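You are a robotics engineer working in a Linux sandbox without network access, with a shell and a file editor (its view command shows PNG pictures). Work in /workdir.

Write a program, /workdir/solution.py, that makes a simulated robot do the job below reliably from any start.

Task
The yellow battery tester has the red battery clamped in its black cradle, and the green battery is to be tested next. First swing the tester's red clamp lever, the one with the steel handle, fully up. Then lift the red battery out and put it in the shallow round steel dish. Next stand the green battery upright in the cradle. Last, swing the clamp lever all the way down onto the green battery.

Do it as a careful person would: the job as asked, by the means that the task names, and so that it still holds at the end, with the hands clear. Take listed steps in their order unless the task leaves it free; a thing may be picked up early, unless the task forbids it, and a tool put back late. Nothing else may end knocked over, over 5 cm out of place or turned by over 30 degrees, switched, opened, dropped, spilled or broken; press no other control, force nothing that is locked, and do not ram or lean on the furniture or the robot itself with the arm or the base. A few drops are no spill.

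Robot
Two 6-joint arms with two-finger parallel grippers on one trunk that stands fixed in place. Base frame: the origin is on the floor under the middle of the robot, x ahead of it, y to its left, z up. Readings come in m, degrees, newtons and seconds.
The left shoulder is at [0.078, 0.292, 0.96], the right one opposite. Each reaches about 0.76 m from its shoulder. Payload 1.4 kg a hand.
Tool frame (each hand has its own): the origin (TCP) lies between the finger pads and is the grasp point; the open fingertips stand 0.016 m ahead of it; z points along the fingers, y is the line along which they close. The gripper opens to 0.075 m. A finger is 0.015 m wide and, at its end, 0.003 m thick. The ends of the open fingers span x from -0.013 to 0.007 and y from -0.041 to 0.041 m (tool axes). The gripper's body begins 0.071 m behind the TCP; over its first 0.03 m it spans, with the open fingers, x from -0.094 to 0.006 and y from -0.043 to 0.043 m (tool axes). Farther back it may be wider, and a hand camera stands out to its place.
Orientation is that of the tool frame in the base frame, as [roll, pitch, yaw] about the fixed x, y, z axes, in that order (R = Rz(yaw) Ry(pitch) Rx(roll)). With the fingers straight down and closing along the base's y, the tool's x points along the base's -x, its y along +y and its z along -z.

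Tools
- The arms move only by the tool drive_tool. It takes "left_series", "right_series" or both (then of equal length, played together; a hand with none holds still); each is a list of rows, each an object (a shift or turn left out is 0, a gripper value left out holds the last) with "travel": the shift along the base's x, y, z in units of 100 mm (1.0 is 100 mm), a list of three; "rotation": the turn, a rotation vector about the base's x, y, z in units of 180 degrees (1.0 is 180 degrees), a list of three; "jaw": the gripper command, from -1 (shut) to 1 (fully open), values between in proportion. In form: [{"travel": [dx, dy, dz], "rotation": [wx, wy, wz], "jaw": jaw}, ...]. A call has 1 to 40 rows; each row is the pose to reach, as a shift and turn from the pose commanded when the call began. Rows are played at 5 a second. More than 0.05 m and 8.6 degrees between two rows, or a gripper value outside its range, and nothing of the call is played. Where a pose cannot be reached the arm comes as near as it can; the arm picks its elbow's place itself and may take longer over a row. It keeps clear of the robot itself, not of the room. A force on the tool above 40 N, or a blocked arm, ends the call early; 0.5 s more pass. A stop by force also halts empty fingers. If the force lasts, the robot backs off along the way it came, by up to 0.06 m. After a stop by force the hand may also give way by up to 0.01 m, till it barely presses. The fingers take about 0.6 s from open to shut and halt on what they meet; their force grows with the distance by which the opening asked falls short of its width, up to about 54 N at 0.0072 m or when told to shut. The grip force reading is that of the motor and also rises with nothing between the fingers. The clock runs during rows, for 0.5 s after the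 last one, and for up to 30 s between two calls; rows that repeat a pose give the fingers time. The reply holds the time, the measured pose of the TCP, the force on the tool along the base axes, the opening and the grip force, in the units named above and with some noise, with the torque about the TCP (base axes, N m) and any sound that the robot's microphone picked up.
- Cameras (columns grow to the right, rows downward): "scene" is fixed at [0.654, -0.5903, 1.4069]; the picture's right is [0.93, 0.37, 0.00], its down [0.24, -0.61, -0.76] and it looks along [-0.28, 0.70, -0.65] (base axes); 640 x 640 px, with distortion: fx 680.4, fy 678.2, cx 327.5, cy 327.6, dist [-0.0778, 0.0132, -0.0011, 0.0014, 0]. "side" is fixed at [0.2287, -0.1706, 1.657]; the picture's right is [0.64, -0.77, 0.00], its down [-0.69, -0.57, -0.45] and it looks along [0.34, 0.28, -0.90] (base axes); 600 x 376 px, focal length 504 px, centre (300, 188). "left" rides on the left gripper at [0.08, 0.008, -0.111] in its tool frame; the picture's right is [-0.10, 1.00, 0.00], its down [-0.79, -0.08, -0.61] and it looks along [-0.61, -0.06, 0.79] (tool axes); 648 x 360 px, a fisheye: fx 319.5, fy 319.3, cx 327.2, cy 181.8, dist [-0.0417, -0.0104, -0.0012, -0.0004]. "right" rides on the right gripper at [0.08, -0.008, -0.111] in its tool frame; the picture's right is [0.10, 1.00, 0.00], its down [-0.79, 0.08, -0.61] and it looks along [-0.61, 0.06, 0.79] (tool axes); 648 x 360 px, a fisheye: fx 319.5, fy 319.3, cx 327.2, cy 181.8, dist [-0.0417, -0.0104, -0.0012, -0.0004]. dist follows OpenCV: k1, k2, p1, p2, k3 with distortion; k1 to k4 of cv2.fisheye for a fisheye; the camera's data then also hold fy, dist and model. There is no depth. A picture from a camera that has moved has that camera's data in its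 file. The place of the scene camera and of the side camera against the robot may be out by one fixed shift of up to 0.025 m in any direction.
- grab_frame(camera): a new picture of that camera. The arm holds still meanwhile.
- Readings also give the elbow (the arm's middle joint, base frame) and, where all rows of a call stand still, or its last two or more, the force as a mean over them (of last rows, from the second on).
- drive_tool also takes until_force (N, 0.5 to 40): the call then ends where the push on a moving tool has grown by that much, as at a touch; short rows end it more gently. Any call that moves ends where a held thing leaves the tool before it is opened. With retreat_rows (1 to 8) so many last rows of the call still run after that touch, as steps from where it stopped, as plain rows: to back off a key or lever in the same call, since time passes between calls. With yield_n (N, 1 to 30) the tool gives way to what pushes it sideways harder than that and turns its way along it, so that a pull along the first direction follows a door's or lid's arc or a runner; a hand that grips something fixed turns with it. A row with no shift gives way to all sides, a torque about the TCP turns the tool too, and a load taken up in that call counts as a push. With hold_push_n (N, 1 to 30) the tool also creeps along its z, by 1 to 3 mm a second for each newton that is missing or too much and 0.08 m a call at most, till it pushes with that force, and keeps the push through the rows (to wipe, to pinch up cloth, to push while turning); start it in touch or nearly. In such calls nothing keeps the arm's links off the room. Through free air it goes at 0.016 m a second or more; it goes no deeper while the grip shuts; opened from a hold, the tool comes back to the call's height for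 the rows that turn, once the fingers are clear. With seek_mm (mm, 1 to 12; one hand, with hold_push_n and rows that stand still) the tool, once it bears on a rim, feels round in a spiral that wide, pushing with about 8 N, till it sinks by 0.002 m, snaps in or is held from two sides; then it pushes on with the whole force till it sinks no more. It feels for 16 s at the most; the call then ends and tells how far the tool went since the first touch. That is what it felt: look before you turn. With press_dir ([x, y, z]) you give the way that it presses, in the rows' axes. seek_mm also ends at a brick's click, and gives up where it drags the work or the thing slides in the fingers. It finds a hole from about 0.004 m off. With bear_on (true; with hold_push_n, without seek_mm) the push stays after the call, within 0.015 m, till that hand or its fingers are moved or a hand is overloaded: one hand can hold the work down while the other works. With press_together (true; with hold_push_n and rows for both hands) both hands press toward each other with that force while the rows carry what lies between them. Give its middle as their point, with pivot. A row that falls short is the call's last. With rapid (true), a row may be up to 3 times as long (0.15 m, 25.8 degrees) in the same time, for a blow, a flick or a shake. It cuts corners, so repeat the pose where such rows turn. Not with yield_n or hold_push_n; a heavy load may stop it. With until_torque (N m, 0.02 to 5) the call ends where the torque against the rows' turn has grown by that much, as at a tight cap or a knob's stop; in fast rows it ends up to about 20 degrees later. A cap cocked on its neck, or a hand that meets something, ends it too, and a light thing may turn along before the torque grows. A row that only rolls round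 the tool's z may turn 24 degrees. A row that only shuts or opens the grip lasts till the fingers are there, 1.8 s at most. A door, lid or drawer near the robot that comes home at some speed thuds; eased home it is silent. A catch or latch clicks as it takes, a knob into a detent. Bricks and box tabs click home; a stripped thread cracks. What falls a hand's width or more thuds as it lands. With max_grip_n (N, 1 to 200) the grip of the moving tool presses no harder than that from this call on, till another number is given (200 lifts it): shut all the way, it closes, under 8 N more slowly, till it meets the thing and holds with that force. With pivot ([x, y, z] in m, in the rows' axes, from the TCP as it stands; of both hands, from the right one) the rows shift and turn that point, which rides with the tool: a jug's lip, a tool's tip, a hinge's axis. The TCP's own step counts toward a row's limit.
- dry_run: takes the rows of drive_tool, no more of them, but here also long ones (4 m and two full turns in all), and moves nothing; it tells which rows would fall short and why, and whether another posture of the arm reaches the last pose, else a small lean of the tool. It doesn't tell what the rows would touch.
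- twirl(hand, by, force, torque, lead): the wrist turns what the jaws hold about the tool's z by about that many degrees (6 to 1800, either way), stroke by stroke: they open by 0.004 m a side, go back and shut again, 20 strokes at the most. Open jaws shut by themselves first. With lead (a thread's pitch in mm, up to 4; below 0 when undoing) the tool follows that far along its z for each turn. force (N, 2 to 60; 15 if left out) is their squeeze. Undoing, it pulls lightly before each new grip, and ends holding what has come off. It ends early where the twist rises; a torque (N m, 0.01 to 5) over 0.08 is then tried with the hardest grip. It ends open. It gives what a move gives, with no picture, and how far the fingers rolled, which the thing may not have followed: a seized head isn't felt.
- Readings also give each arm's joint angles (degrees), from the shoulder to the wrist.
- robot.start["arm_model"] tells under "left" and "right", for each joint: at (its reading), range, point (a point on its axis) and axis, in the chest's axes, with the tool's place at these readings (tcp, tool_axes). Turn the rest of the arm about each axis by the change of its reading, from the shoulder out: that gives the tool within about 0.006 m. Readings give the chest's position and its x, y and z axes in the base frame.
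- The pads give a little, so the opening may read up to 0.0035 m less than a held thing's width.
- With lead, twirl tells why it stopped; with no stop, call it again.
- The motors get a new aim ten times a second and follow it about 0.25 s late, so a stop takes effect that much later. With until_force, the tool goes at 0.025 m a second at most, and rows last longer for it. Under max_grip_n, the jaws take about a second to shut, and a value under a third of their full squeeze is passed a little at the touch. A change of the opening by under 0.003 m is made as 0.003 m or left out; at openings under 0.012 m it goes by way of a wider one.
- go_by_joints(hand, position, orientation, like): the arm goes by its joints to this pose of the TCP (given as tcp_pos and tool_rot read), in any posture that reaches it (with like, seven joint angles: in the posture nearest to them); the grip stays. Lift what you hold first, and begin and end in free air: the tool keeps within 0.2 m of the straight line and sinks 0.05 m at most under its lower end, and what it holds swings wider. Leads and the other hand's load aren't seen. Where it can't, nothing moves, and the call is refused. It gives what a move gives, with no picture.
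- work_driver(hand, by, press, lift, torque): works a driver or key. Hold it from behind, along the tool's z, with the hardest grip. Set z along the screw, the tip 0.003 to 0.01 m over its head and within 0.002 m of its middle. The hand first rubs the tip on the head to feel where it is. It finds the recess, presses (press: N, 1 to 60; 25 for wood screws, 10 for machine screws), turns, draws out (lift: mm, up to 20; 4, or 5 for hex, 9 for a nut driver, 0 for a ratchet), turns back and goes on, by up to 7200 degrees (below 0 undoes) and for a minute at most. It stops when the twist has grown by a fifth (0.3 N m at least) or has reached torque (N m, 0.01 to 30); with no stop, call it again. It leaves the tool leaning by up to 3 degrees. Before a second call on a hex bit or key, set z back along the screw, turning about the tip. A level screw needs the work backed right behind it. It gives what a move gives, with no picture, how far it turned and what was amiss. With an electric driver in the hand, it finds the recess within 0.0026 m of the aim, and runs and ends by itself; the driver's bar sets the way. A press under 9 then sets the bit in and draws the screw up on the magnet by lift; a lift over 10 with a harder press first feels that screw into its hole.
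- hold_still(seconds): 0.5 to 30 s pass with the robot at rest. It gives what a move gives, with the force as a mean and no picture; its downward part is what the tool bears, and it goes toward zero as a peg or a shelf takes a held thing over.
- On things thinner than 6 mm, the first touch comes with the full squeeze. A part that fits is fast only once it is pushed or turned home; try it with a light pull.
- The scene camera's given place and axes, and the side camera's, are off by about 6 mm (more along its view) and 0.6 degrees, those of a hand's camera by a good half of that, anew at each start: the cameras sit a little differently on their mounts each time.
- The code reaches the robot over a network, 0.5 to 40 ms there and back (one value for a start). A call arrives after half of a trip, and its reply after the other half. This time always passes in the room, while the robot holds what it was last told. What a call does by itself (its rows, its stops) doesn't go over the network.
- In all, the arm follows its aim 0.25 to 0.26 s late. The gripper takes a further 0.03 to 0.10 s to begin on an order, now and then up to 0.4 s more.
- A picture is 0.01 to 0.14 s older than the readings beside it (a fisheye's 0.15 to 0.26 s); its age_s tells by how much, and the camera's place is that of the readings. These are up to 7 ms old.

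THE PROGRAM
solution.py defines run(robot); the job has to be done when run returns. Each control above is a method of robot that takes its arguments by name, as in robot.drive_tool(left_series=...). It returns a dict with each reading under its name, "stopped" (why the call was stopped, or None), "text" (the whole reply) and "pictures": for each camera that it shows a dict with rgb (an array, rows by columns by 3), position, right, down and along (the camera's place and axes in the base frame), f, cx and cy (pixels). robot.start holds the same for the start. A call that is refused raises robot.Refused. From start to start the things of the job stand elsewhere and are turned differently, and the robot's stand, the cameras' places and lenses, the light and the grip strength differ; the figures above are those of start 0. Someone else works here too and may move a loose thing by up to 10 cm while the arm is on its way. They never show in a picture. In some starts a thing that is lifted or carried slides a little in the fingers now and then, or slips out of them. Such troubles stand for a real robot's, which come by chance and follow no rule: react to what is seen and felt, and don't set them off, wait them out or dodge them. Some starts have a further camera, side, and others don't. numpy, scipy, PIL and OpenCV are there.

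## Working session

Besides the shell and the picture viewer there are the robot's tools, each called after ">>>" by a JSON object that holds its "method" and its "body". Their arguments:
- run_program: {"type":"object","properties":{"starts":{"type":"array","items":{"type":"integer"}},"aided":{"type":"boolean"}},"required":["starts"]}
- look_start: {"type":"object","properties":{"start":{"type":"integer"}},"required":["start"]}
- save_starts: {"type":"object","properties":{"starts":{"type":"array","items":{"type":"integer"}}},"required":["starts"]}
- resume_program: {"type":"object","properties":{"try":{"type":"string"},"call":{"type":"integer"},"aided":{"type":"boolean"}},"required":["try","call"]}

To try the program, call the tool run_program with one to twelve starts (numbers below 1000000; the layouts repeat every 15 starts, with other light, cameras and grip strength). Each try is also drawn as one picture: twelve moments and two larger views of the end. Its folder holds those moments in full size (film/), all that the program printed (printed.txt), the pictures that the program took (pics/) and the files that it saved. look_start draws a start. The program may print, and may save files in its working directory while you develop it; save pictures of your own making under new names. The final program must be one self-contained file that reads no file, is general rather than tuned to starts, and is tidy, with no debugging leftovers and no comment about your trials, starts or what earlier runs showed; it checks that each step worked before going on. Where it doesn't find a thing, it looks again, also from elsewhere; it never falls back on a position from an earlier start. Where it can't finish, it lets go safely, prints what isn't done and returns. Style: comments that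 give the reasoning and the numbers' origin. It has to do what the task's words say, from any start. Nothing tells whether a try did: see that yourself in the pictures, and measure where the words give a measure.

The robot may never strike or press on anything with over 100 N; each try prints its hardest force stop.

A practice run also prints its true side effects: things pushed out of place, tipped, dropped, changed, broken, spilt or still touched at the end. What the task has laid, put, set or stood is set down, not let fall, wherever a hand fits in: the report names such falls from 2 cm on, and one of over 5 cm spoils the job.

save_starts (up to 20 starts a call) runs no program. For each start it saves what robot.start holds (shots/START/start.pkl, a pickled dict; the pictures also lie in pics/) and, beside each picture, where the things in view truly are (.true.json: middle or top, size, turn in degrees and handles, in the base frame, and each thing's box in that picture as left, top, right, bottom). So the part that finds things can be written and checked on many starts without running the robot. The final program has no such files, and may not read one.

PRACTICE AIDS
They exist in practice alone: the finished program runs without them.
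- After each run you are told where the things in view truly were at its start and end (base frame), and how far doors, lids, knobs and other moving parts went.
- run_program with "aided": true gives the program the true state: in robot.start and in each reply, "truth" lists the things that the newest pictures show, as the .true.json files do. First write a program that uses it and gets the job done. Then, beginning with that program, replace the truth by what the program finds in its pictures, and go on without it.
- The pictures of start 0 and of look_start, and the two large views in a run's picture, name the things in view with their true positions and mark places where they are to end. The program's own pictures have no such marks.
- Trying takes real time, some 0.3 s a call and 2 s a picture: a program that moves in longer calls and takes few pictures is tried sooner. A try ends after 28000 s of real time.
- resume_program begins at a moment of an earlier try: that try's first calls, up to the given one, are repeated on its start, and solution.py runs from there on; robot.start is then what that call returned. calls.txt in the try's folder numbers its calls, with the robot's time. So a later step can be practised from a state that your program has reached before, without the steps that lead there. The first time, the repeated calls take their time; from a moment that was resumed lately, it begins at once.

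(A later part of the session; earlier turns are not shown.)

>>> {"method": "run_program", "body": {"starts": [253,41,45,48,52], "aided": true}}

```text
start 253: the program ran to its end; ended at 768 s after 270 calls; force stops 0; side effects: none; picture: runs/037_start253/film.png
truly, at the start (base frame, m): battery tester contact arm middle [0.609, 0.111, 0.884], turned to 1.2 degrees (shut 0.0, open 100.0); torch battery middle [0.599, 0.111, 0.837], turned -90.0 degrees; steel parts dish middle [0.51, -0.11, 0.793], turned -90.0 degrees; torch battery middle [0.6, 0.23, 0.81], turned -90.0 degrees; battery tester cradle top [0.599, 0.111, 0.807], turned -90.0 degrees; dry ball bearing middle [0.65, -0.17, 0.787], turned -90.0 degrees; sanding block middle [0.64, -0.53, 0.797], turned -90.0 degrees; bearing packer lid middle [0.746, -0.275, 0.827], turned to -0.0 degrees (shut 0.0, open 100.0); bearing packer lever middle [0.748, -0.375, 0.876], turned to -0.0 degrees (shut 0.0, open 14.0); bearing packer middle [0.77, -0.32, 0.809], turned -90.0 degrees; battery tester test button middle [0.587, 0.027, 0.811], slid to -0.0 (shut 0.0, open 0.005); battery tester middle [0.62, 0.067, 0.826], turned -90.0 degrees; polishing pad middle [0.75, -0.53, 0.794]
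truly, at the end (base frame, m): battery tester contact arm middle [0.612, 0.116, 0.884], turned to 1.1 degrees (shut 0.0, open 100.0); torch battery middle [0.523, -0.111, 0.8], turned -69.0 degrees; steel parts dish middle [0.511, -0.11, 0.793], turned -91.0 degrees; torch battery middle [0.602, 0.118, 0.837], turned -79.0 degrees; battery tester cradle top [0.603, 0.116, 0.807], turned -90.0 degrees; combination spanner middle [0.61, 0.432, 0.783], turned -90.0 degrees
truly, parts that move: battery tester contact arm turns from 0 (shut) to 100 (open) degrees: 1.2 at the start, 0.8 to 100 on the way, 1.1 at the end; bearing packer lid turns from 0 (shut) to 100 (open) degrees: -0 at the start, -0 to -0 on the way, -0 at the end; bearing packer lever turns from 0 (shut) to 14 (open) degrees: -0 at the start, -0 to -0 on the way, -0 at the end; battery tester test button slides from 0 (shut) to 5 (open) mm: -0 at the start, -0 to -0 on the way, -0 at the end
4 Step: swing the lever up
58 Step: swing the lever up
103 Step: put the red battery in the dish
117 Trouble: dropped on purpose
138 Step: put the red battery in the dish
170 Step: put the red battery in the dish
198 Step: stand the green battery in the cradle
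221 Trouble: dropped on purpose
223 Step: swing the lever down
270 Done: the red battery is in the dish, and the green one is clamped in the cradle.

start 41: the program ran to its end; ended at 464 s after 186 calls; force stops 0; side effects: none; picture: runs/037_start41/film.png
truly, at the start (base frame, m): battery tester contact arm middle [0.509, 0.061, 0.884], turned to 1.2 degrees (shut 0.0, open 100.0); torch battery middle [0.499, 0.061, 0.837], turned -90.0 degrees; steel parts dish middle [0.41, -0.16, 0.793], turned -90.0 degrees; torch battery middle [0.5, 0.18, 0.81], turned -90.0 degrees; battery tester cradle top [0.499, 0.061, 0.807], turned -90.0 degrees; battery tester test button middle [0.487, -0.023, 0.811], slid to -0.0 (shut 0.0, open 0.005); battery tester middle [0.52, 0.017, 0.826], turned -90.0 degrees; new spark plug middle [0.61, 0.225, 0.829], turned -90.0 degrees; combination spanner middle [0.51, 0.382, 0.783], turned -90.0 degrees; dry ball bearing middle [0.55, -0.22, 0.787], turned -90.0 degrees; old spark plug middle [0.61, 0.315, 0.829], turned -90.0 degrees; cylinder head middle [0.61, 0.27, 0.799], turned -90.0 degrees
truly, at the end (base frame, m): battery tester contact arm middle [0.509, 0.067, 0.884], turned to 1.2 degrees (shut 0.0, open 100.0); torch battery middle [0.408, -0.163, 0.814], turned -138.0 degrees; steel parts dish middle [0.41, -0.16, 0.793], turned -90.0 degrees; torch battery middle [0.5, 0.069, 0.837], turned -94.0 degrees; battery tester cradle top [0.5, 0.067, 0.807], turned -90.0 degrees; combination spanner middle [0.51, 0.382, 0.783], turned -90.0 degrees; old spark plug middle [0.61, 0.315, 0.829], turned -90.0 degrees; socket middle [0.63, 0.46, 0.797], turned -90.0 degrees; cylinder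 head middle [0.61, 0.27, 0.799], turned -90.0 degrees; new spark plug middle [0.61, 0.225, 0.829], turned -90.0 degrees
truly, parts that move: battery tester contact arm turns from 0 (shut) to 100 (open) degrees: 1.2 at the start, 1 to 100 on the way, 1.2 at the end; battery tester test button slides from 0 (shut) to 5 (open) mm: -0 at the start, -0 to -0 on the way, -0 at the end; bearing packer lever turns from 0 (shut) to 14 (open) degrees: -0 at the start, -0 to -0 on the way, -0 at the end; bearing packer lid turns from 0 (shut) to 100 (open) degrees: -0 at the start, -0 to -0 on the way, -0 at the end
5 Step: swing the lever up
46 Step: swing the lever up
77 Step: put the red battery in the dish
90 Trouble: dropped on purpose
92 Step: put the red battery in the dish
120 Step: stand the green battery in the cradle
139 Trouble: dropped on purpose
141 Step: swing the lever down
186 Done: the red battery is in the dish, and the green one is clamped in the cradle.

start 45: the program ran to its end; ended at 1915 s after 470 calls; force stops 0; side effects: test cell tipped; picture: runs/037_start45/film.png
truly, at the start (base frame, m): battery tester contact arm middle [0.609, 0.074, 0.884], turned to 1.2 degrees (shut 0.0, open 100.0); torch battery middle [0.6, 0.074, 0.837], turned -90.0 degrees; steel parts dish middle [0.511, -0.183, 0.793], turned -167.0 degrees; torch battery middle [0.601, 0.168, 0.81], turned -99.0 degrees; battery tester cradle top [0.6, 0.074, 0.807], turned -90.0 degrees; battery tester test button middle [0.587, -0.01, 0.811], slid to -0.0 (shut 0.0, open 0.005); battery tester middle [0.621, 0.03, 0.826], turned -90.0 degrees
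truly, at the end (base frame, m): battery tester contact arm middle [0.658, 0.069, 0.901], turned to 98.9 degrees (shut 0.0, open 100.0); torch battery middle [0.522, -0.182, 0.814], turned -89.0 degrees; steel parts dish middle [0.511, -0.183, 0.793], turned -167.0 degrees; torch battery middle [0.615, 0.031, 0.83], turned 140.0 degrees; battery tester cradle top [0.607, 0.07, 0.807], turned -91.0 degrees; combination spanner middle [0.61, 0.395, 0.783], turned -90.0 degrees
truly, parts that move: battery tester contact arm turns from 0 (shut) to 100 (open) degrees: 1.2 at the start, 1.1 to 100 on the way, 98.9 at the end; battery tester test button slides from 0 (shut) to 5 (open) mm: -0 at the start, -0 to -0 on the way, -0 at the end; bearing packer lid turns from 0 (shut) to 100 (open) degrees: -0 at the start, -0 to -0 on the way, -0 at the end; bearing packer lever turns from 0 (shut) to 14 (open) degrees: -0 at the start, -0 to -0 on the way, -0 at the end
he left arm didn't finish a move (out of reach)
252 Trouble: the left arm can't reach there
285 Step: stand the green battery in the cradle
326 Trouble: dropped on purpose
332 Step: stand the green battery in the cradle
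335 Trouble: no hand can get at the green battery
338 Step: stand the green battery in the cradle
341 Trouble: no hand can get at the green battery
344 Step: stand the green battery in the cradle
347 Trouble: no hand can get at the green battery
350 Step: stand the green battery in the cradle
353 Trouble: no hand can get at the green battery
356 Step: stand the green battery in the cradle
359 Trouble: no hand can get at the green battery
362 Step: stand the green battery in the cradle
365 Trouble: no hand can get at the green battery
368 Step: stand the green battery in the cradle
371 Trouble: no hand can get at the green battery
374 Step: stand the green battery in the cradle
377 Trouble: no hand can get at the green battery
380 Step: stand the green battery in the cradle
383 Trouble: no hand can get at the green battery
386 Step: stand the green battery in the cradle
389 Trouble: no hand can get at the green battery
392 Step: stand the green battery in the cradle
395 Trouble: no hand can get at the green battery
398 Step: stand the green battery in the cradle
401 Trouble: no hand can get at the green battery
404 Step: stand the green battery in the cradle
407 Trouble: no hand can get at the green battery
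410 Step: stand the green battery in the cradle
413 Trouble: no hand can get at the green battery
416 Step: stand the green battery in the cradle
419 Trouble: no hand can get at the green battery
422 Step: stand the green battery in the cradle
425 Trouble: no hand can get at the green battery
428 Step: stand the green battery in the cradle
431 Trouble: no hand can get at the green battery
434 Step: stand the green battery in the cradle
437 Trouble: no hand can get at the green battery
440 Step: stand the green battery in the cradle
443 Trouble: no hand can get at the green battery
446 Step: stand the green battery in the cradle
449 Trouble: no hand can get at the green battery
452 Step: stand the green battery in the cradle
455 Trouble: no hand can get at the green battery
458 Step: stand the green battery in the cradle
461 Trouble: no hand can get at the green battery
464 Step: stand the green battery in the cradle
467 Trouble: no hand can get at the green battery
470 Not done: stand the green battery in the cradle; swing the lever down

start 48: the program ran to its end; ended at 1735 s after 702 calls; force stops 0; side effects: none; picture: runs/037_start48/film.png
truly, at the start (base frame, m): battery tester contact arm middle [0.559, 0.011, 0.884], turned to 1.2 degrees (shut 0.0, open 100.0); torch battery middle [0.549, 0.011, 0.837], turned -90.0 degrees; steel parts dish middle [0.46, -0.21, 0.793], turned -90.0 degrees; torch battery middle [0.55, 0.13, 0.81], turned -90.0 degrees; battery tester cradle top [0.549, 0.011, 0.807], turned -90.0 degrees; battery tester test button middle [0.537, -0.073, 0.811], slid to -0.0 (shut 0.0, open 0.005); battery tester middle [0.57, -0.033, 0.826], turned -90.0 degrees; dry ball bearing middle [0.6, -0.27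, 0.787], turned -90.0 degrees; combination spanner middle [0.56, 0.332, 0.783], turned -90.0 degrees
truly, at the end (base frame, m): battery tester contact arm middle [0.577, 0.013, 0.884], turned to 1.2 degrees (shut 0.0, open 100.0); torch battery middle [0.468, -0.21, 0.814], turned 34.0 degrees; steel parts dish middle [0.46, -0.21, 0.793], turned -90.0 degrees; torch battery middle [0.57, 0.013, 0.837], turned -50.0 degrees; battery tester cradle top [0.568, 0.014, 0.807], turned -97.0 degrees; combination spanner middle [0.56, 0.332, 0.783], turned -90.0 degrees; dry ball bearing middle [0.6, -0.27, 0.787], turned -90.0 degrees
truly, parts that move: battery tester contact arm turns from 0 (shut) to 100 (open) degrees: 1.2 at the start, 1 to 100 on the way, 1.2 at the end; battery tester test button slides from 0 (shut) to 5 (open) mm: -0 at the start, -0 to -0 on the way, -0 at the end; bearing packer lid turns from 0 (shut) to 100 (open) degrees: -0 at the start, -0 to -0 on the way, -0 at the end; bearing packer lever turns from 0 (shut) to 14 (open) degrees: -0 at the start, -0 to -0 on the way, -0 at the end
4 Step: swing the lever up
60 Step: swing the lever up
109 Step: put the red battery in the dish
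124 Trouble: the left arm didn't finish a move (out of reach)
146 Step: put the red battery in the dish
174 Step: stand the green battery in the cradle
239 Trouble: dropped on purpose
272 Step: stand the green battery in the cradle
339 Trouble: dropped on purpose
361 Step: stand the green battery in the cradle
423 Trouble: the left arm didn't finish a move (out of reach)
446 Step: stand the green battery in the cradle
477 Step: stand the green battery in the cradle
523 Trouble: the left arm didn't finish a move (out of reach)
544 Step: stand the green battery in the cradle
598 Step: swing the lever down
649 Step: swing the lever down
674 Trouble: the fingers shut to 30 mm, which isn't the lever's width
677 Trouble: the left arm didn't finish a move (out of reach)
677 Trouble: the left arm can't reach there
681 Step: swing the lever down
702 Done: the red battery is in the dish, and the green one is clamped in the cradle.

start 52: the program ran to its end; ended at 443 s after 187 calls; force stops 0; side effects: torch battery was let fall 3 cm into its place; picture: runs/037_start52/film.png
truly, at the start (base frame, m): battery tester contact arm middle [0.509, 0.038, 0.884], turned to 1.2 degrees (shut 0.0, open 100.0); torch battery middle [0.5, 0.038, 0.837], turned -90.0 degrees; steel parts dish middle [0.366, -0.067, 0.793], turned -122.0 degrees; torch battery middle [0.46, 0.234, 0.81], turned 9.0 degrees; battery tester cradle top [0.5, 0.038, 0.807], turned -90.0 degrees; dry ball bearing middle [0.55, -0.243, 0.787], turned -90.0 degrees; bearing packer lid middle [0.646, -0.348, 0.827], turned to -0.0 degrees (shut 0.0, open 100.0); battery tester test button middle [0.487, -0.046, 0.811], slid to -0.0 (shut 0.0, open 0.005); bearing packer lever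 middle [0.648, -0.448, 0.876], turned to -0.0 degrees (shut 0.0, open 14.0); bearing packer middle [0.67, -0.393, 0.809], turned -90.0 degrees; battery tester middle [0.521, -0.006, 0.826], turned -90.0 degrees; sanding block middle [0.54, -0.63, 0.797], turned -90.0 degrees; combination spanner middle [0.51, 0.359, 0.783], turned -90.0 degrees; new spark plug middle [0.61, 0.202, 0.829], turned -90.0 degrees; old spark plug middle [0.61, 0.292, 0.829], turned -90.0 degrees; cylinder head middle [0.61, 0.247, 0.799], turned -90.0 degrees
truly, at the end (base frame, m): battery tester contact arm middle [0.514, 0.039, 0.884], turned to 1.1 degrees (shut 0.0, open 100.0); torch battery middle [0.373, -0.072, 0.814], turned -124.0 degrees; steel parts dish middle [0.366, -0.067, 0.793], turned -122.0 degrees; torch battery middle [0.502, 0.042, 0.837], turned 2.0 degrees; battery tester cradle top [0.505, 0.039, 0.807], turned -91.0 degrees; combination spanner middle [0.51, 0.359, 0.783], turned -90.0 degrees; sanding block middle [0.54, -0.63, 0.797], turned -90.0 degrees; bearing packer lever middle [0.648, -0.448, 0.876], turned to -0.0 degrees (shut 0.0, open 14.0); dry ball bearing middle [0.55, -0.243, 0.787], turned -90.0 degrees; old spark plug middle [0.61, 0.292, 0.829], turned -90.0 degrees; socket middle [0.63, 0.41, 0.797], turned -90.0 degrees
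truly, parts that move: battery tester contact arm turns from 0 (shut) to 100 (open) degrees: 1.2 at the start, 0.9 to 100 on the way, 1.1 at the end; bearing packer lid turns from 0 (shut) to 100 (open) degrees: -0 at the start, -0 to -0 on the way, -0 at the end; battery tester test button slides from 0 (shut) to 5 (open) mm: -0 at the start, -0 to -0 on the way, -0 at the end; bearing packer lever turns from 0 (shut) to 14 (open) degrees: -0 at the start, -0 to -0 on the way, -0 at the end
4 Step: swing the lever up
42 Step: swing the lever up
74 Step: put the red battery in the dish
89 Trouble: dropped on purpose
92 Step: put the red battery in the dish
119 Step: stand the green battery in the cradle
142 Trouble: dropped on purpose
144 Step: swing the lever down
187 Done: the red battery is in the dish, and the green one is clamped in the cradle.
```

```bash
cd /workdir; cat lv.sh; ls runs/037_start45; grep -n "SURVEY\|##\|DROP\|grip chosen\| > " runs/037_start45/log.txt | sed -n 1,110p | cut -c1-250
```

```text
# sh lv.sh RUN FROM TO : compact lever-phase log
python - "$@" <<'P'
import sys,re
run,a,b=sys.argv[1],int(sys.argv[2]),int(sys.argv[3]);n=0;last=''
for l in open(f'/workdir/runs/{run}/log.txt'):
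    l=l.rstrip();m=re.match(r'\s*(?:SURVEY )?(\d+) ',l)
    if m:n=int(m.group(1))
    if not a<=n<=b: continue
    l=re.sub(r' B\[.*','',l); l=re.sub(r'\s+',' ',l)
    if 'lever right None' in l or 'face_lever' in l or 'leave_lever' in l: continue
    m=re.search(r' TES.*',l)
    if m:
        if m.group(0)==last: l=l[:m.start()]
        last=m.group(0)
    if ' move ' in l and len(sys.argv)<5:
        if 'op 74' in l or 'op 75' in l or 'op 35' in l or 'op 36' in l: continue
    print(l[:190])
P
calls.pkl
calls.txt
film
film.png
full.pkl
log.txt
pics
printed.txt
solution.py
views.pkl
1: > withdraw []
11:SURVEY 4 tester [604.6  77.3 780. ] -0.5 lev 0.7 {'red': (array([-0.3, -0.3, 56.2]), 0), 'green': (array([ 1.5, 94.2, 29.3]), 1)} dish [ -86.6 -259.     0. ] cpu 6
13:## Step: swing the lever up
14: > work_catch [1]
15: > face_lever []
21: > face_lever []
25: > stroke [np.float64(1.699959046078653)]
28: > take_lever []
36: > leave_lever [np.float64(0.0)]
39: > face_lever []
45: > hold_tester []
59: > take_lever []
75: > leave_lever [np.float64(13.933509778635997)]
78: > withdraw []
90:SURVEY 61 tester [590.3  76.  780. ] 12.4 lev 15.1 {'red': (array([-0.4, -0.3, 55.9]), 0), 'green': (array([36.7, 89.8, 29.3]), 1)} dish [-127.8 -235.     0. ] cpu 20
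92:## Step: swing the lever up
93: > face_lever []
97: > stroke [102.0]
100: > take_lever []
107: > leave_lever [np.float64(34.80159850847157)]
110: > face_lever []
116: > stroke [102.0]
119: > take_lever []
126: > leave_lever [np.float64(27.36987107461516)]
129: > face_lever []
135: > stroke [102.0]
138: > take_lever []
145: > leave_lever [np.float64(26.973214242091743)]
148: > face_lever []
154: > withdraw []
163:SURVEY 105 tester [612.   73.9 780. ] -1.2 lev 98.4 {'red': (array([-0.3, -0.3, 56.2]), 0), 'green': (array([-7.3, 97.5, 29.4]), 1)} dish [ -90.6 -256.8    0. ] cpu 34
165:## Step: put the red battery in the dish
166: grip chosen right ((54, np.float64(19.09664483022849)),) cpu 36
170: > pick ['red']
188:DROP red [ 0.2  5.2 49.5]
190:## Trouble: dropped on purpose
191: > withdraw []
203:SURVEY 127 tester [611.8  72.3 780. ] -0.9 lev 97.4 {'red': (array([ 0.5,  0.2, 56. ]), 0), 'green': (array([ -7.9, 100. ,  29.6]), 2)} dish [ -91.9 -254.8    0. ] cpu 44
205:## Step: put the red battery in the dish
206: grip chosen right ((54, np.float64(18.987428444656246)),) cpu 47
210: > pick ['red']
228: > put_in_dish []
235: > lower [0.015]
243: > let_go []
246: > withdraw []
260:SURVEY 161 tester [611.8  72.3 780. ] -0.9 lev 97.4 {'red': (array([ -83.4, -252.4,   33.3]), 1), 'green': (array([ -8.1, 100.2,  29.7]), 2)} dish [ -92.  -254.7    0. ] cpu 62
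262:## Step: stand the green battery in the cradle
263: grip chosen left ((45, np.float64(-13.166130346210657)),) cpu 64
267: > pick ['green']
280: > put_in_cradle []
290:DROP green [-9.1 -5.3 49. ]
292:## Trouble: the left arm didn't finish a move (out of reach)
293: > withdraw []
296: > put_aside []
310: > lower [0.015]
312: > let_go []
372:SURVEY 228 tester [612.3  72.5 780. ] -1.1 lev 97.3 {'red': (array([ -82.7, -253.2,   33.5]), 1), 'green': (array([ 2.8,  0.2, 60.3]), 25)} dish [ -91.7 -255.3    0. ] cpu 99
374:## Step: stand the green battery in the cradle
375: grip chosen left ((38, np.float64(-22.27775089562626)),) cpu 102
383: > pick ['green']
403:## Trouble: the left arm didn't finish a move (out of reach)
404: > withdraw []
405:## Trouble: the left arm can't reach there
457:SURVEY 285 tester [612.3  72.5 780. ] -1.0 lev 97.3 {'red': (array([ -82.6, -253.2,   33.7]), 2), 'green': (array([ 2.8,  0.2, 60.3]), 25)} dish [ -91.7 -255.2    0. ] cpu 129
459:## Step: stand the green battery in the cradle
460: grip chosen left ((38, np.float64(-7.280544905902726)),) cpu 132
467: > pick ['green']
492: > put_in_cradle []
512:DROP green [ 7.6 12.5 49.9]
514:## Trouble: dropped on purpose
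515: > withdraw []
530:SURVEY 332 tester [612.4  73.2 780. ] -1.2 lev 97.3 {'red': (array([ -81.8, -254.3,   33.8]), 3), 'green': (array([  9.1, -37.3,  53.3]), 51)} dish [ -90.9 -256.3    0. ] cpu 154
532:## Step: stand the green battery in the cradle
533: > find_plus ['green']
538:## Trouble: no hand can get at the green battery
539: > withdraw []
550:SURVEY 338 tester [612.5  73.2 780. ] -1.2 lev 97.4 {'red': (array([ -81.7, -254.3,   33.9]), 3), 'green': (array([  8.6, -37.8,  52. ]), 56)} dish [ -90.9 -256.3    0. ] cpu 180
552:## Step: stand the green battery in the cradle
553: > find_plus ['green']
557:## Trouble: no hand can get at the green battery
558: > withdraw []
569:SURVEY 344 tester [612.4  73.2 780. ] -1.2 lev 97.4 {'red': (array([ -81.8, -254.2,   33.9]), 3), 'green': (array([  8.4, -37.3,  51.9]), 57)} dish [ -91.1 -256.2    0. ] cpu 200
571:## Step: stand the green battery in the cradle
572: > find_plus ['green']
576:## Trouble: no hand can get at the green battery
577: > withdraw []
588:SURVEY 350 tester [612.4  73.2 780. ] -1.2 lev 97.5 {'red': (array([ -81.7, -254.3,   34. ]), 3), 'green': (array([  8.5, -37.3,  51.9]), 57)} dish [ -90.9 -256.3    0. ] cpu 221
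590:## Step: stand the green battery in the cradle
591: > find_plus ['green']
596:## Trouble: no hand can get at the green battery
597: > withdraw []
608:SURVEY 356 tester [612.4  73.2 780. ] -1.2 lev 97.4 {'red': (array([ -81.6, -254.4,   34. ]), 3), 'green': (array([  8.4, -37.4,  51.8]), 57)} dish [ -90.9 -256.3    0. ] cpu 247
610:## Step: stand the green battery in the cradle
611: > find_plus ['green']
616:## Trouble: no hand can get at the green battery
617: > withdraw []
628:SURVEY 362 tester [612.4  73.2 780. ] -1.2 lev 97.4 {'red': (array([ -81.6, -254.4,   33.9]), 3), 'green': (array([  8.4, -37.3,  51.8]), 57)} dish [ -90.9 -256.3    0. ] cpu 274
630:## Step: stand the green battery in the cradle
631: > find_plus ['green']
636:## Trouble: no hand can get at the green battery
637: > withdraw []
648:SURVEY 368 tester [612.4  73.2 780. ] -1.2 lev 97.5 {'red': (array([ -81.8, -254.3,   34. ]), 3), 'green': (array([  8.5, -37.5,  51.9]), 57)} dish [ -91.  -256.2    0. ] cpu 301
650:## Step: stand the green battery in the cradle
651: > find_plus ['green']
656:## Trouble: no hand can get at the green battery
657: > withdraw []
668:SURVEY 374 tester [612.4  73.2 780. ] -1.2 lev 97.4 {'red': (array([ -81.7, -254.3,   34. ]), 3), 'green': (array([  8.4, -37.5,  51.8]), 57)} dish [ -91.  -256.3    0. ] cpu 327
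670:## Step: stand the green battery in the cradle
671: > find_plus ['green']
676:## Trouble: no hand can get at the green battery
```

View /workdir/runs/037_start45/film.png

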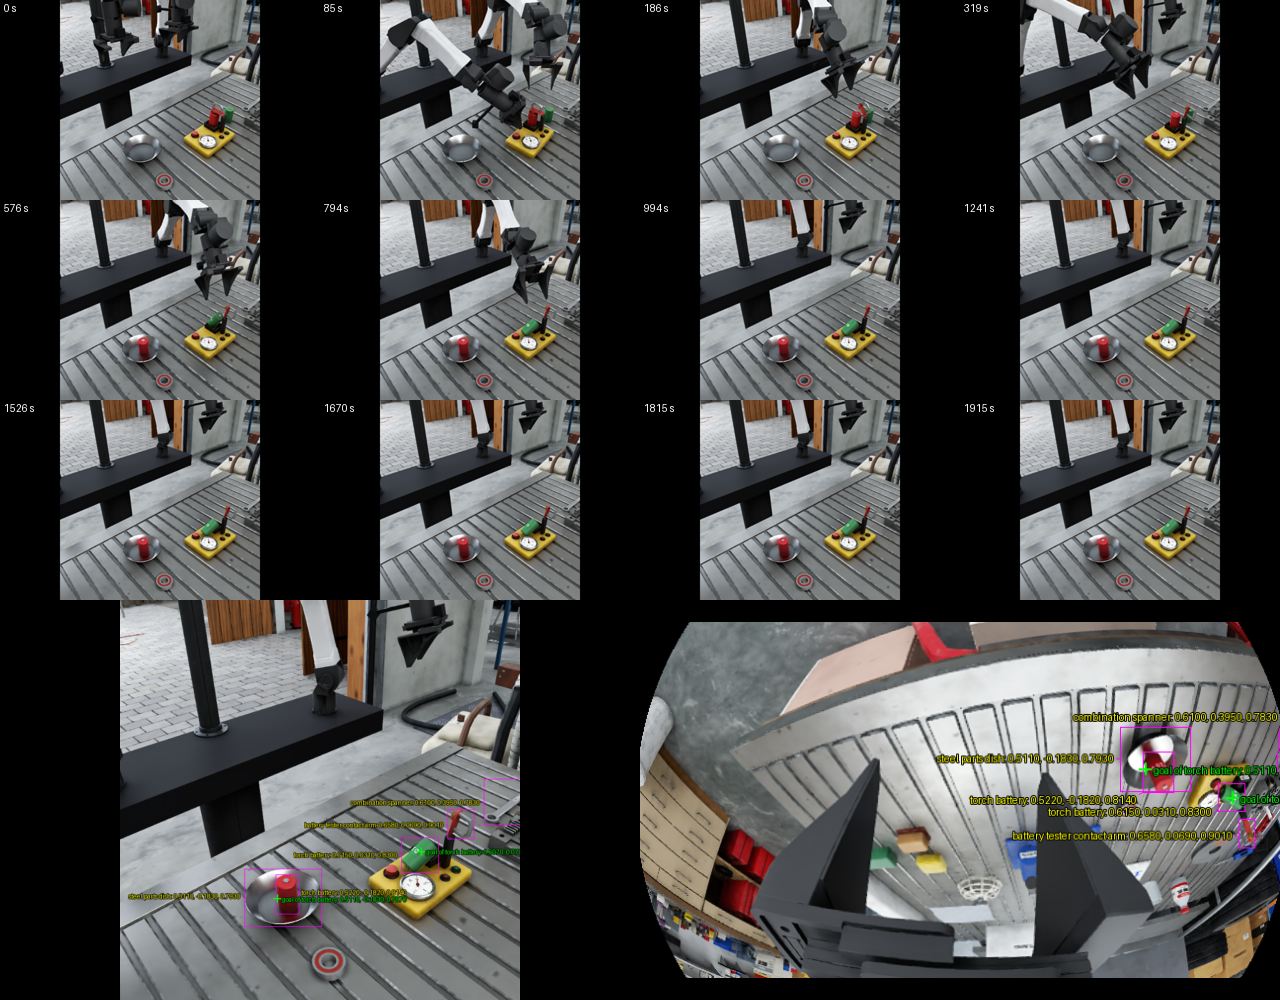

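```bash
cd /workdir; sed -n 284,296p runs/037_start45/log.txt | cut -c1-230; echo ....; sed -n 383,408p runs/037_start45/log.txt | cut -c1-230; echo; echo 48; grep -n "##" runs/037_start48/log.txt
```

```text
     held [14.1 -0.6  7. ] axis [-0.725, -0.02, -0.688] foot [ 0.7  0.5 57.5] lean 2.1
   174 t410 l move [ 4.4 -1.8 91.2] err [-0.2 -1.   0.1] [-0.1  0.   0.2] F [-6.  2. -1.] My -0.02 op 30.4 str 
     175 left loc tester sh 1.00 n 257 d [-0.2  0.2  0.2] [-0.1 -0.1  0. ]  LEV 98.8 TES [0.627, 0.024, 0.826] -91.0 t0 B[0.522, -0.182, 0.814] t0 B[0.608, 0.068, 0.857] t1
     175 left loc green sh 0.83 n 117 d [ 0.1 -0.1 -0.1] [0.6 0.8 0. ] 
     held [14.1 -0.7  7.1] axis [-0.737, -0.025, -0.675] foot [-0.3 -1.1 46.9] lean 1.1
   176 t412 l move [-2.9 -5.6 94. ] err [1.1 0.7 0.9] [ 0.1  0.1 -0.2] F [ 7. -1. -2.] My 0.03 op 30.4 str 
DROP green [-9.1 -5.3 49. ]
      ! left hand out of reach, approached as far as the arm can: row 1 (row 1: the arm can't take that pose from this posture; short by 0.0 m and 3.0 degrees)
## Trouble: the left arm didn't finish a move (out of reach)
 > withdraw []
     178 scene loc tester sh 1.00 n 260 d [0.5 0.3 0. ] [ 0.  -0.  -0.2]  LEV 98.8 TES [0.628, 0.025, 0.826] -91.0 t0 B[0.522, -0.182, 0.814] t0 B[0.611, 0.069, 0.842] t27
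   TESTER off home [ 7.7 -4.8] -0.6
 > put_aside []
....
 > pick ['green']
   236 t587 l move [  1.4   0.2 128. ] err [10.8 -6.9 30.6] [-1.1 -2.9 -0.1] F [-2.  2. -0.] My 0.06 op 64.8 str 
   237 t589 l move [ -2.4   5.1 120.8] err [ 7.1 -2.  23.4] [-0.6 -1.6  0.1] F [-2. -0.  1.] My 0.02 op 64.8 str 
   238 t591 l move [ -1.6   2.3 118.8] err [ 7.8 -4.8 21.4] [-0.7 -1.4 -0.3] F [ 0. -0.  1.] My 0.01 op 64.8 str 
   239 t593 l move [  0.9   4.  122.7] err [10.4 -3.1 25.3] [-0.8 -1.9  0.2] F [ 4. -1.  0.] My 0.03 op 64.8 str 
   240 t595 l move [  1.2   1.7 128.4] err [10.6 -5.4 31. ] [-0.8 -2.5 -0.2] F [ 3. -2.  1.] My 0.05 op 64.8 str 
     241 left loc tester sh 0.99 n 198 d [0.5 0.1 0.5] [ 0.1 -0.   0.1]  LEV 98.8 TES [0.628, 0.025, 0.826] -91.0 t0 B[0.522, -0.182, 0.814] t0 B[0.611, 0.069, 0.842] t27
     241 left loc green sh 0.96 n 121 d [-0.8  0.5  0.3] [ 0.1  0.5 -0.1] 
   242 t598 l move [ 20.4  -3.6 105.8] err [13.3 -4.6 31.8] [-1.1 -2.8  0.3] F [2. 0. 2.] My 0.07 op 64.8 str 
   243 t601 l move [ 19.1  -4.8 113.6] err [11.9 -5.8 39.6] [-1.3 -3.3 -0.3] F [-4.  1. -1.] My -0.01 op 64.8 str 
   244 t603 l move [15.8 -1.5 96.6] err [ 8.7 -2.4 22.6] [-0.7 -1.9  0.3] F [-14.   5.  -2.] My -0.08 op 64.8 str 
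   245 t606 l move [15.5 -2.9 99. ] err [ 8.4 -3.8 25. ] [-0.7 -2.  -0.3] F [-7.  3. -3.] My -0.02 op 64.8 str 
   246 t608 l move [ 18.   -4.4 110.9] err [10.8 -5.3 36.9] [-1.3 -3.1  0.2] F [-11.   4.  -2.] My -0.07 op 64.8 str 
     247 left loc tester sh 0.99 n 211 d [ 3.  -0.8  1.6] [0.1 0.  0.1]  LEV 98.8 TES [0.628, 0.025, 0.826] -91.0 t0 B[0.522, -0.182, 0.814] t0 B[0.611, 0.069, 0.842] t27
     247 left loc green sh 0.94 n 146 d [ 0.9 -0.4 -0.7] [-0.5 -1.   0.3] 
   248 t611 l move [16.8 -2.  86.7] err [ 9.1 -2.6 13.3] [-0.4 -0.9  0.2] F [-4.  1. -1.] My 0.00 op 64.8 str 
   249 t613 l move [ 18.5  -5.3 113.3] err [10.7 -5.9 39.9] [-1.1 -3.3 -0.4] F [-14.   6.  -2.] My -0.10 op 64.8 str 
   250 t616 l move [14.  -1.2 89.8] err [ 6.3 -1.8 16.4] [-0.4 -0.8  0.3] F [-14.   5.  -1.] My -0.11 op 64.8 str 
   251 t618 l move [ 18.6  -4.1 110.3] err [10.8 -4.7 36.9] [-0.9 -2.8 -0.1] F [-10.   4.  -2.] My -0.08 op 64.8 str 
      ! left hand out of reach, approached as far as the arm can: row 3 (row 3: the arm is stretched; short by 0.012 m and 1.0 degrees)
## Trouble: the left arm didn't finish a move (out of reach)
 > withdraw []
## Trouble: the left arm can't reach there
   254 t631 l move [-365.2  336.6  273.3] err [ 3.4 -4.2 23.3] [ 1.7 -3.4 -0. ] F [ 0. -1. -1.] My -0.02 op 64.8 str 
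   255 t633 l move [-366.3  338.6  263. ] err [ 2.3 -2.2 13. ] [ 0.8 -2.  -0.3] F [-0. -1.  0.] My 0.02 op 64.8 str 
   256 t634 l move [-364.5  340.4  261.3] err [ 4.1 -0.5 11.3] [ 0.5 -1.4 -0.4] F [ 1. -1.  2.] My 0.01 op 64.8 str 

48
13:## Step: swing the lever up
92:## Step: swing the lever up
169:## Step: put the red battery in the dish
192:## Trouble: the left arm didn't finish a move (out of reach)
231:## Step: put the red battery in the dish
286:## Step: stand the green battery in the cradle
368:## Trouble: dropped on purpose
426:## Step: stand the green battery in the cradle
509:## Trouble: dropped on purpose
553:## Step: stand the green battery in the cradle
633:## Trouble: the left arm didn't finish a move (out of reach)
675:## Step: stand the green battery in the cradle
734:## Step: stand the green battery in the cradle
791:## Trouble: the left arm didn't finish a move (out of reach)
830:## Step: stand the green battery in the cradle
912:## Step: swing the lever down
991:## Step: swing the lever down
1021:## Trouble: the fingers shut to 30 mm, which isn't the lever's width
1025:## Trouble: the left arm didn't finish a move (out of reach)
1026:## Trouble: the left arm can't reach there
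1041:## Step: swing the lever down
1078:## Done: the red battery is in the dish, and the green one is clamped in the cradle.
```

```bash
cd /workdir; sed -n 296,382p runs/037_start45/log.txt | grep -v "loc \|find_cells\|dish\|lever" | cut -c1-200; echo ...; sed -n 408,512p runs/037_start45/log.txt | grep -v "loc \|find_cells\|dish\|lever" | cut -c1-200
```

```text
 > put_aside []
   179 t419 l move [-80.9  26.2 108.9] err [12.7 -7.2 29.7] [-1.4 -2.9 -0.1] F [-5.  1.  1.] My -0.05 op 75.2 str 
   180 t421 l move [-82.6  26.9  98.9] err [11.  -6.4 19.7] [-0.8 -1.8  0. ] F [-0.  1.  2.] My 0.03 op 75.2 str 
   181 t423 l move [-85.3  29.7  93.1] err [ 8.4 -3.6 13.9] [-0.6 -1.4  0. ] F [-1.  0.  0.] My 0.02 op 75.2 str 
   182 t424 l move [-85.3  29.3  93.5] err [ 8.4 -4.  14.3] [-0.5 -1.3 -0. ] F [ 1. -0.  1.] My 0.02 op 75.2 str 
   183 t426 l move [-86.   29.9  91.3] err [ 7.7 -3.4 12.1] [-0.5 -1.3  0. ] F [-0. -0.  1.] My 0.05 op 75.2 str 
     held [14.1 -0.7  7.1] axis [-0.737, -0.025, -0.675] foot [-90.3  28.2  47.5] lean 1.7
   185 t428 l move [-86.2  30.   72.1] err [ 7.5 -3.2 12.8] [-0.4 -0.9  0. ] F [-1. -0.  2.] My 0.08 op 75.2 str 
   186 t430 l move [-87.2  30.6  70.3] err [ 6.5 -2.6 11. ] [-0.4 -1.1 -0. ] F [1. 0. 2.] My 0.05 op 75.2 str 
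   187 t432 l move [-87.2  30.5  70.3] err [ 6.5 -2.7 11. ] [-0.5 -1.  -0. ] F [-1.  0.  2.] My 0.01 op 75.2 str 
   188 t433 l move [-87.   30.5  70.5] err [ 6.7 -2.7 11.2] [-0.4 -1.  -0.1] F [-2.  1.  2.] My 0.00 op 75.2 str 
   189 t435 l move [-86.9  29.8  71. ] err [ 6.8 -3.4 11.7] [-0.4 -1.   0.1] F [ 0. -0.  1.] My 0.04 op 75.2 str 
 > lower [0.015]
   190 t436 l move [-85.   30.1  89.4] err [ 8.7 -3.1 22.4] [-0.7 -1.7  0.1] F [ 2. -1. -1.] My 0.00 op 75.2 str [ 0.   0.   2.1 -0.5 -0.1 -0.1]
 > let_go []
   191 t438 l move [-83.7  29.6  93. ] err [ 1.3 -0.6  3.6] [ 0.1  0.3 -0. ] F [-2.  0. -1.] My -0.03 op 75.2 str 
   193 t441 l move [-114.    42.4  141. ] err [ 4.3 -2.  15.2] [-0.1 -0.4  0.1] F [ 4. -2. -1.] My -0.07 op 75.2 str 
   194 t449 l move [-360.6  336.9  264.4] err [ 8.  -4.  14.4] [-0.6  0.2 -0.1] F [-1. -2. -1.] My -0.06 op 75.2 str 
   195 t450 l move [-361.4  336.1  266.7] err [ 7.2 -4.8 16.7] [ 0.2 -0.9 -0.1] F [ 2. -0.  2.] My 0.02 op 75.2 str 
   196 t452 l move [-362.9  335.7  267.9] err [ 5.7 -5.2 17.9] [ 0.7 -1.3 -0.1] F [2. 0. 2.] My 0.03 op 75.2 str 
   197 t454 l move [-360.  335.  264.] err [ 8.6 -5.9 14. ] [-0.3 -0.3 -0.4] F [ 0. -1.  2.] My 0.02 op 75.2 str 
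   198 t455 l move [-363.4  336.4  266.5] err [ 5.2 -4.5 16.5] [ 0.6 -1.2 -0.4] F [3. 1. 2.] My 0.06 op 75.2 str 
   201 t482 l move [-246.6  115.8  261.1] err [ 7.9 -7.2 21.1] [-0.4 -1.1 -1. ] F [-4.  2. -2.] My -0.03 op 75.2 str 
   202 t484 l move [-246.9  117.8  256.6] err [ 7.6 -5.2 16.6] [-0.4 -0.9  0.6] F [ 2. -1.  2.] My 0.06 op 75.2 str 
   203 t486 l move [-245.9  119.1  260.4] err [ 8.7 -3.9 20.4] [-0.5 -1.7 -0.2] F [ 3. -2.  2.] My 0.00 op 75.2 str 
   204 t487 l move [-247.   119.9  262.2] err [ 7.6 -3.1 22.2] [-0.6 -2.1 -0.2] F [ 2. -1.  1.] My 0.00 op 75.2 str 
   205 t489 l move [-248.9  120.   261.4] err [ 5.7 -2.9 21.4] [-0.7 -2.1  0.3] F [-0. -1. -2.] My 0.00 op 75.2 str 
   207 t496 l move [-363.8  332.7  267.7] err [ 4.7 -8.1 17.7] [-0.  -0.6 -0.1] F [-0. -0.  0.] My 0.05 op 75.2 str 
   208 t498 l move [-363.2  333.3  271.1] err [ 5.3 -7.5 21.1] [ 0.9 -2.1 -0.3] F [4. 1. 1.] My 0.07 op 75.2 str 
   209 t499 l move [-361.7  334.6  266.3] err [ 6.8 -6.2 16.3] [-0.  -0.9 -0.3] F [ 1. -1.  0.] My 0.04 op 75.2 str 
   210 t501 l move [-362.2  335.   268.9] err [ 6.3 -5.8 18.9] [ 0.7 -1.4 -0.4] F [2. 1. 2.] My 0.02 op 75.2 str 
   211 t503 l move [-362.   334.5  267.4] err [ 6.5 -6.3 17.4] [ 0.2 -0.9 -0.2] F [1. 0. 1.] My 0.06 op 75.2 str 
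   212 t513 r move [-248.5 -276.4  238.3] err [-1.2  0.7 -1.7] [0.1 0.4 0.1] F [-3. -0. -2.] My 0.02 op 75.2 str 
   214 t519 r move [-352.8 -498.1  250.4] err [0.5 1.  0.4] [ 0.2 -0.1 -0.1] F [-1.  2. -2.] My 0.01 op 75.2 str 
   215 t526 l move [-353.7  112.9  260. ] err [10.7 -8.1 20. ] [-1.1 -1.7 -0.7] F [-3.  2. -2.] My 0.02 op 75.2 str 
   216 t528 l move [-356.2  115.3  258.2] err [ 8.3 -5.6 18.2] [-0.9 -1.2  0.1] F [ 2. -3.  2.] My 0.06 op 75.2 str 
   217 t530 l move [-356.   116.7  259.9] err [ 8.5 -4.2 19.9] [-1.  -1.5  0. ] F [ 2. -1.  2.] My 0.08 op 75.2 str 
   218 t532 l move [-357.8  115.6  261.3] err [ 6.7 -5.3 21.3] [-1.2 -1.9 -0.2] F [ 1. -0.  2.] My 0.06 op 75.2 str 
   219 t534 l move [-356.2  117.6  262.2] err [ 8.3 -3.3 22.2] [-1.  -2.1  0. ] F [ 2. -3.  1.] My 0.04 op 75.2 str 
   221 t540 l move [-361.   336.9  270.6] err [ 7.6 -4.  20.6] [ 1.  -2.   0.3] F [-1. -2. -1.] My 0.03 op 75.2 str 
   222 t542 l move [-362.1  335.3  265.6] err [ 6.4 -5.5 15.6] [ 0.2 -0.8 -0.2] F [ 1. -0.  2.] My 0.02 op 75.2 str 
   223 t544 l move [-362.8  334.4  271.1] err [ 5.7 -6.4 21.1] [ 1.1 -2.2 -0.2] F [ 1. -1.  1.] My 0.04 op 75.2 str 
   224 t545 l move [-361.3  335.3  266.6] err [ 7.2 -5.6 16.6] [ 0.1 -0.9 -0.2] F [ 0. -1.  2.] My 0.03 op 75.2 str 
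   225 t547 l move [-361.9  334.4  269.1] err [ 6.6 -6.4 19.1] [ 0.6 -1.3 -0.3] F [1. 1. 1.] My 0.02 op 75.2 str 
   226 t556 r move [-357.4 -277.5  240.2] err [-0.1  1.6  0.2] [ 0.2 -0.1  0.3] F [-2. -2. -2.] My -0.01 op 75.2 str 
   228 t563 r move [-352.5 -499.5  249.2] err [ 0.8 -0.4 -0.8] [-0.1 -0.3 -0. ] F [-1.  2. -2.] My 0.05 op 75.2 str 
   TESTER off home [ 7.7 -4.8] -0.6
## Step: stand the green battery in the cradle
 grip chosen left ((38, np.float64(-22.27775089562626)),) cpu 102
   230 t577 l move [-18.8   9.1 141. ] err [ 7.2 -4.5 21.6] [-0.2 -1.2 -0.5] F [-0.  0.  2.] My 0.04 op 75.2 str 
   231 t579 l move [-18.3  11.4 136.3] err [ 7.7 -2.2 16.9] [-0.5 -1.1  0.2] F [ 6. -3.  0.] My 0.04 op 75.2 str 
   232 t580 l move [-19.1   9.3 140.7] err [ 6.9 -4.3 21.3] [-0.4 -1.7 -0.6] F [ 7. -3.  1.] My 0.04 op 75.2 str 
   233 t582 l move [-19.1  12.1 139.2] err [ 6.9 -1.5 19.8] [-0.4 -1.4  0.3] F [ 0. -0.  1.] My 0.03 op 75.2 str 
   234 t584 l move [-18.3   9.3 143.1] err [ 7.7 -4.3 23.7] [-0.3 -1.8 -0.5] F [-2.  1. -2.] My -0.01 op 75.2 str 
...
   256 t634 l move [-364.5  340.4  261.3] err [ 4.1 -0.5 11.3] [ 0.5 -1.4 -0.4] F [ 1. -1.  2.] My 0.01 op 64.8 str 
   257 t636 l move [-365.8  340.5  260.8] err [ 2.8 -0.3 10.8] [ 0.5 -1.2 -0.5] F [0. 0. 2.] My 0.02 op 64.8 str 
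   258 t637 l move [-364.8  340.9  260.8] err [ 3.8  0.1 10.8] [ 0.5 -1.2  0.4] F [-0. -0.  1.] My 0.00 op 64.8 str 
   261 t663 l move [-251.8  122.3  253.4] err [ 2.7 -0.7 13.4] [-0.3 -1.5 -0.7] F [-4.  2. -2.] My -0.02 op 75.2 str 
   262 t664 l move [-249.6  122.   248.2] err [ 4.9 -1.   8.2] [-0.4 -1.1  0.1] F [ 0. -0.  1.] My 0.01 op 75.2 str 
   263 t666 l move [-249.4  121.2  255.5] err [ 5.1 -1.8 15.5] [-0.6 -2.3  0.1] F [ 4. -0.  2.] My 0.04 op 75.2 str 
   264 t667 l move [-248.3  122.7  250.4] err [ 6.3 -0.3 10.4] [-0.3 -1.5 -0.1] F [ 0. -0.  1.] My 0.04 op 75.2 str 
   265 t669 l move [-249.3  121.3  252.6] err [ 5.2 -1.7 12.6] [-0.7 -2.1 -0.1] F [ 4. -0.  3.] My 0.02 op 75.2 str 
   267 t675 l move [-365.2  339.5  264.8] err [ 3.3 -1.4 14.8] [ 0.3 -1.3  0.3] F [-1. -2. -2.] My -0.05 op 75.2 str 
   268 t676 l move [-365.3  341.2  259.8] err [3.3 0.3 9.8] [ 0.2 -0.9 -0.1] F [ 1. -0.  2.] My 0.04 op 75.2 str 
   269 t678 l move [-367.2  341.9  263.3] err [ 1.4  1.  13.3] [ 1.1 -1.9 -0.1] F [2. 2. 2.] My 0.05 op 75.2 str 
   270 t679 l move [-364.6  340.2  260.1] err [ 3.9 -0.7 10.1] [ 0.7 -1.2  0. ] F [1. 1. 2.] My 0.04 op 75.2 str 
   271 t681 l move [-365.2  341.1  258.5] err [3.4 0.2 8.5] [ 0.5 -1.  -0.1] F [-0. -0.  1.] My 0.02 op 75.2 str 
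   272 t690 r move [-247.8 -277.2  241.2] err [-0.4 -0.1  1.2] [ 0.  -0.2  0.2] F [-3. -1. -1.] My 0.01 op 75.2 str 
   274 t696 r move [-352.  -498.4  249.4] err [ 1.3  0.6 -0.6] [0.2 0.2 0.1] F [-2.  2. -2.] My -0.02 op 75.2 str 
   275 t702 l move [-357.6  118.5  252.5] err [ 6.9 -2.5 12.5] [-1.3 -1.6 -0.6] F [-1.  3. -2.] My 0.04 op 75.2 str 
   276 t704 l move [-359.8  119.5  251.1] err [ 4.7 -1.5 11.1] [-0.8 -1.6 -0. ] F [3. 0. 2.] My 0.03 op 75.2 str 
   277 t705 l move [-359.2  118.7  249. ] err [ 5.3 -2.3  9. ] [-0.4 -1.  -0. ] F [1. 0. 1.] My 0.02 op 75.2 str 
   278 t706 l move [-359.7  117.9  252.5] err [ 4.8 -3.1 12.5] [-0.8 -1.5 -0. ] F [ 3. -1.  2.] My -0.02 op 75.2 str 
   279 t708 l move [-358.7  121.4  251.9] err [ 5.9  0.4 11.9] [-0.7 -1.5  0.2] F [ 1. -2.  1.] My 0.05 op 75.2 str 
   281 t714 l move [-362.6  341.9  264.8] err [ 6.   0.9 14.8] [ 0.8 -2.1  0.5] F [-2. -2. -2.] My 0.04 op 75.2 str 
   282 t716 l move [-365.2  340.8  259.3] err [ 3.4 -0.1  9.3] [ 0.5 -1.   0.4] F [1. 1. 1.] My 0.00 op 75.2 str 
   283 t717 l move [-364.8  341.2  258.9] err [3.8 0.3 8.9] [ 0.6 -1.   0.2] F [-1. -0.  1.] My -0.03 op 75.2 str 
   284 t719 l move [-364.1  341.   258.3] err [4.5 0.1 8.3] [ 0.3 -1.2  0. ] F [1. 1. 2.] My 0.02 op 75.2 str 
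   285 t720 l move [-365.9  341.6  258.9] err [2.7 0.7 8.9] [ 0.7 -1.  -0.2] F [2. 0. 1.] My 0.09 op 75.2 str 
   TESTER off home [ 7.7 -4.8] -0.6
## Step: stand the green battery in the cradle
 grip chosen left ((38, np.float64(-7.280544905902726)),) cpu 132
   287 t735 l move [-25.2   8.2 128.5] err [3.3 4.1 9.1] [ 0.6 -1.7 -0.3] F [-0. -1.  1.] My 0.03 op 75.2 str 
   288 t736 l move [-28.1   1.  128.3] err [ 0.2 -3.1  8.9] [-0.2 -1.3 -0.3] F [-4.  3.  0.] My 0.03 op 75.2 str 
   289 t738 l move [-26.3   3.2 128.9] err [ 2.1 -0.9  9.5] [-0.2 -1.   0. ] F [-5.  2.  0.] My 0.03 op 75.2 str 
   290 t739 l move [-26.7   4.4 120.7] err [1.7 0.3 1.3] [-0.4 -0.5 -0.1] F [-3.  0.  1.] My 0.02 op 75.2 str 
 > pick ['green']
   292 t742 l move [ -6.5   2.8 102.4] err [3.8 0.8 5.4] [ 0.4 -0.9  0.2] F [-6.  2. -0.] My -0.01 op 64.8 str 
   293 t743 l move [-8.5  1.2 99.5] err [ 1.8 -0.8  2.5] [-0.3 -0.6 -0.1] F [ 6. -3.  0.] My 0.04 op 64.8 str 
   294 t744 l move [ -8.4   1.8 101.9] err [ 1.9 -0.2  4.9] [ 0.1 -0.7  0.2] F [-4.  2.  0.] My 0.03 op 64.8 str 
   295 t745 l move [-9.3  3.1 98.3] err [1.  1.1 1.3] [-0.1 -0.3  0.2] F [ 1. -0.  1.] My 0.03 op 64.8 str 
   297 t748 l move [ 7.8 -0.3 77.4] err [-0.1 -0.3  4.1] [-0.2 -0.3 -0.1] F [-5.  2. -0.] My 0.08 op 64.8 str 
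   298 t749 l move [10.7  0.6 77.1] err [2.8 0.5 3.8] [-0.1 -0.9  0.2] F [-4.  1.  0.] My -0.01 op 64.8 str 
   299 t750 l move [ 8.4 -2.7 78. ] err [ 0.5 -2.7  4.7] [-0.1 -0.5  0. ] F [-6.  3. -1.] My -0.02 op 64.8 str 
   300 t751 l move [ 9.1  0.4 75.7] err [1.2 0.3 2.4] [ 0.  -0.7 -0.3] F [ 2. -2.  1.] My 0.04 op 64.8 str 
   301 t752 l move [ 8.6 -0.9 77.6] err [ 0.7 -1.   4.3] [-0.  -0.4 -0.2] F [-2.  1.  0.] My 0.00 op 64.8 str 
   303 t754 l move [ 8.3 -1.2 78.6] err [ 0.2 -1.2  5.7] [-0.2 -0.4 -0.2] F [-5.  1.  0.] My 0.00 op 64.8 str 
   304 t755 l move [ 9.4  0.1 78.2] err [1.4 0.1 5.3] [-0.3 -0.4  0.2] F [-5.  3.  0.] My -0.02 op 64.8 str 
   305 t756 l move [ 8.3 -1.2 72. ] err [ 0.2 -1.2 -0.9] [-0.  -0.7 -0.1] F [-9.  5. -1.] My -0.09 op 64.8 str 
   306 grip 32.8 F 54.0
   307 t760 l move [ 8.3 -1.1 84.2] err [ -0.5   0.3 -15.1] [ 0.6  1.  -0.3] F [ 8. -3. -1.] My -0.02 op 32.8 str 
   308 t762 l move [ 12.6  -1.9 114.3] err [ 3.8 -0.6 15. ] [-0.3 -1.5  0. ] F [ 1. -1. -2.] My 0.01 op 32.4 str 
   309 t763 l move [  9.7  -2.6 106. ] err [ 0.9 -1.2  6.7] [-0.4 -1.   0. ] F [-12.   5.  -3.] My -0.03 op 32.4 str 
   310 t764 l move [ 11.8  -2.3 101.3] err [ 3. -1.  2.] [ 0.  -0.3 -0. ] F [ 7. -3.  0.] My 0.03 op 32.4 str 
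     held [12.  -0.5  4.8] axis [-0.899, 0.017, -0.438] foot [-12.1   0.6  61.9] lean 25.3
 > put_in_cradle []
   312 t773 l move [-81.5  29.7 106. ] err [ 1.6 -2.4  7. ] [-0.8 -0.5 -0.6] F [-0. -1. -1.] My 0.05 op 32.4 str 
     held [11.5 -0.4  3.7] axis [-0.894, 0.012, -0.449] foot [-80.8  29.2  72.5] lean 1.5
   314 t778 l move [  3.2  -2.4 112.5] err [ 2.2 -2.3 13.5] [-0.7 -1.4 -0.1] F [-0. -0.  0.] My 0.05 op 32.4 str 
   315 t779 l move [  2.4  -0.2 103.4] err [ 1.5 -0.1  4.4] [-0.3 -0.7  0. ] F [-2.  1.  1.] My 0.02 op 32.4 str 
     held [11.4 -0.2  4.2] axis [-0.895, 0.018, -0.447] foot [ 2.4 -0.7 61.8] lean 1.4
   317 t782 l move [ 2.5 -1.6 92.2] err [ 1.2 -1.2  4.1] [-0.2 -0.5 -0.2] F [-4.  2.  0.] My 0.04 op 32.4 str 
   318 t783 l move [ 2.  -1.  91.3] err [ 0.7 -0.6  3.2] [-0.3 -0.2  0.1] F [-1. -1.  1.] My -0.05 op 32.4 str 
   319 t784 l move [ 1.9 -0.8 90.8] err [ 0.6 -0.4  2.7] [-0.3 -0.2 -0. ] F [-0.  1.  1.] My 0.04 op 32.4 str 
   320 t785 l move [ 1.6 -0.9 90.3] err [ 0.3 -0.5  2.2] [-0.2 -0.4 -0.1] F [ 1. -0.  1.] My 0.08 op 32.4 str 
   321 t786 l move [ 1.3 -0.6 89.3] err [ 0.  -0.2  1.2] [-0.1 -0.1 -0.2] F [-4.  2. -1.] My -0.02 op 32.4 str 
     held [11.5 -0.4  3.5] axis [-0.9, 0.004, -0.437] foot [-0.1  1.2 48.5] lean 1.0
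   323 t788 l move [ 9.3  9.5 92.8] err [-0.4 -1.9  1.9] [-0.3 -0.3 -0.1] F [-5.  1. -0.] My -0.04 op 32.4 str 
   324 t790 l move [10.3 11.9 92.6] err [0.6 0.5 1.7] [-0.1 -0.2  0.3] F [-4.  1. -1.] My -0.04 op 32.4 str 
DROP green [ 7.6 12.5 49.9]
```

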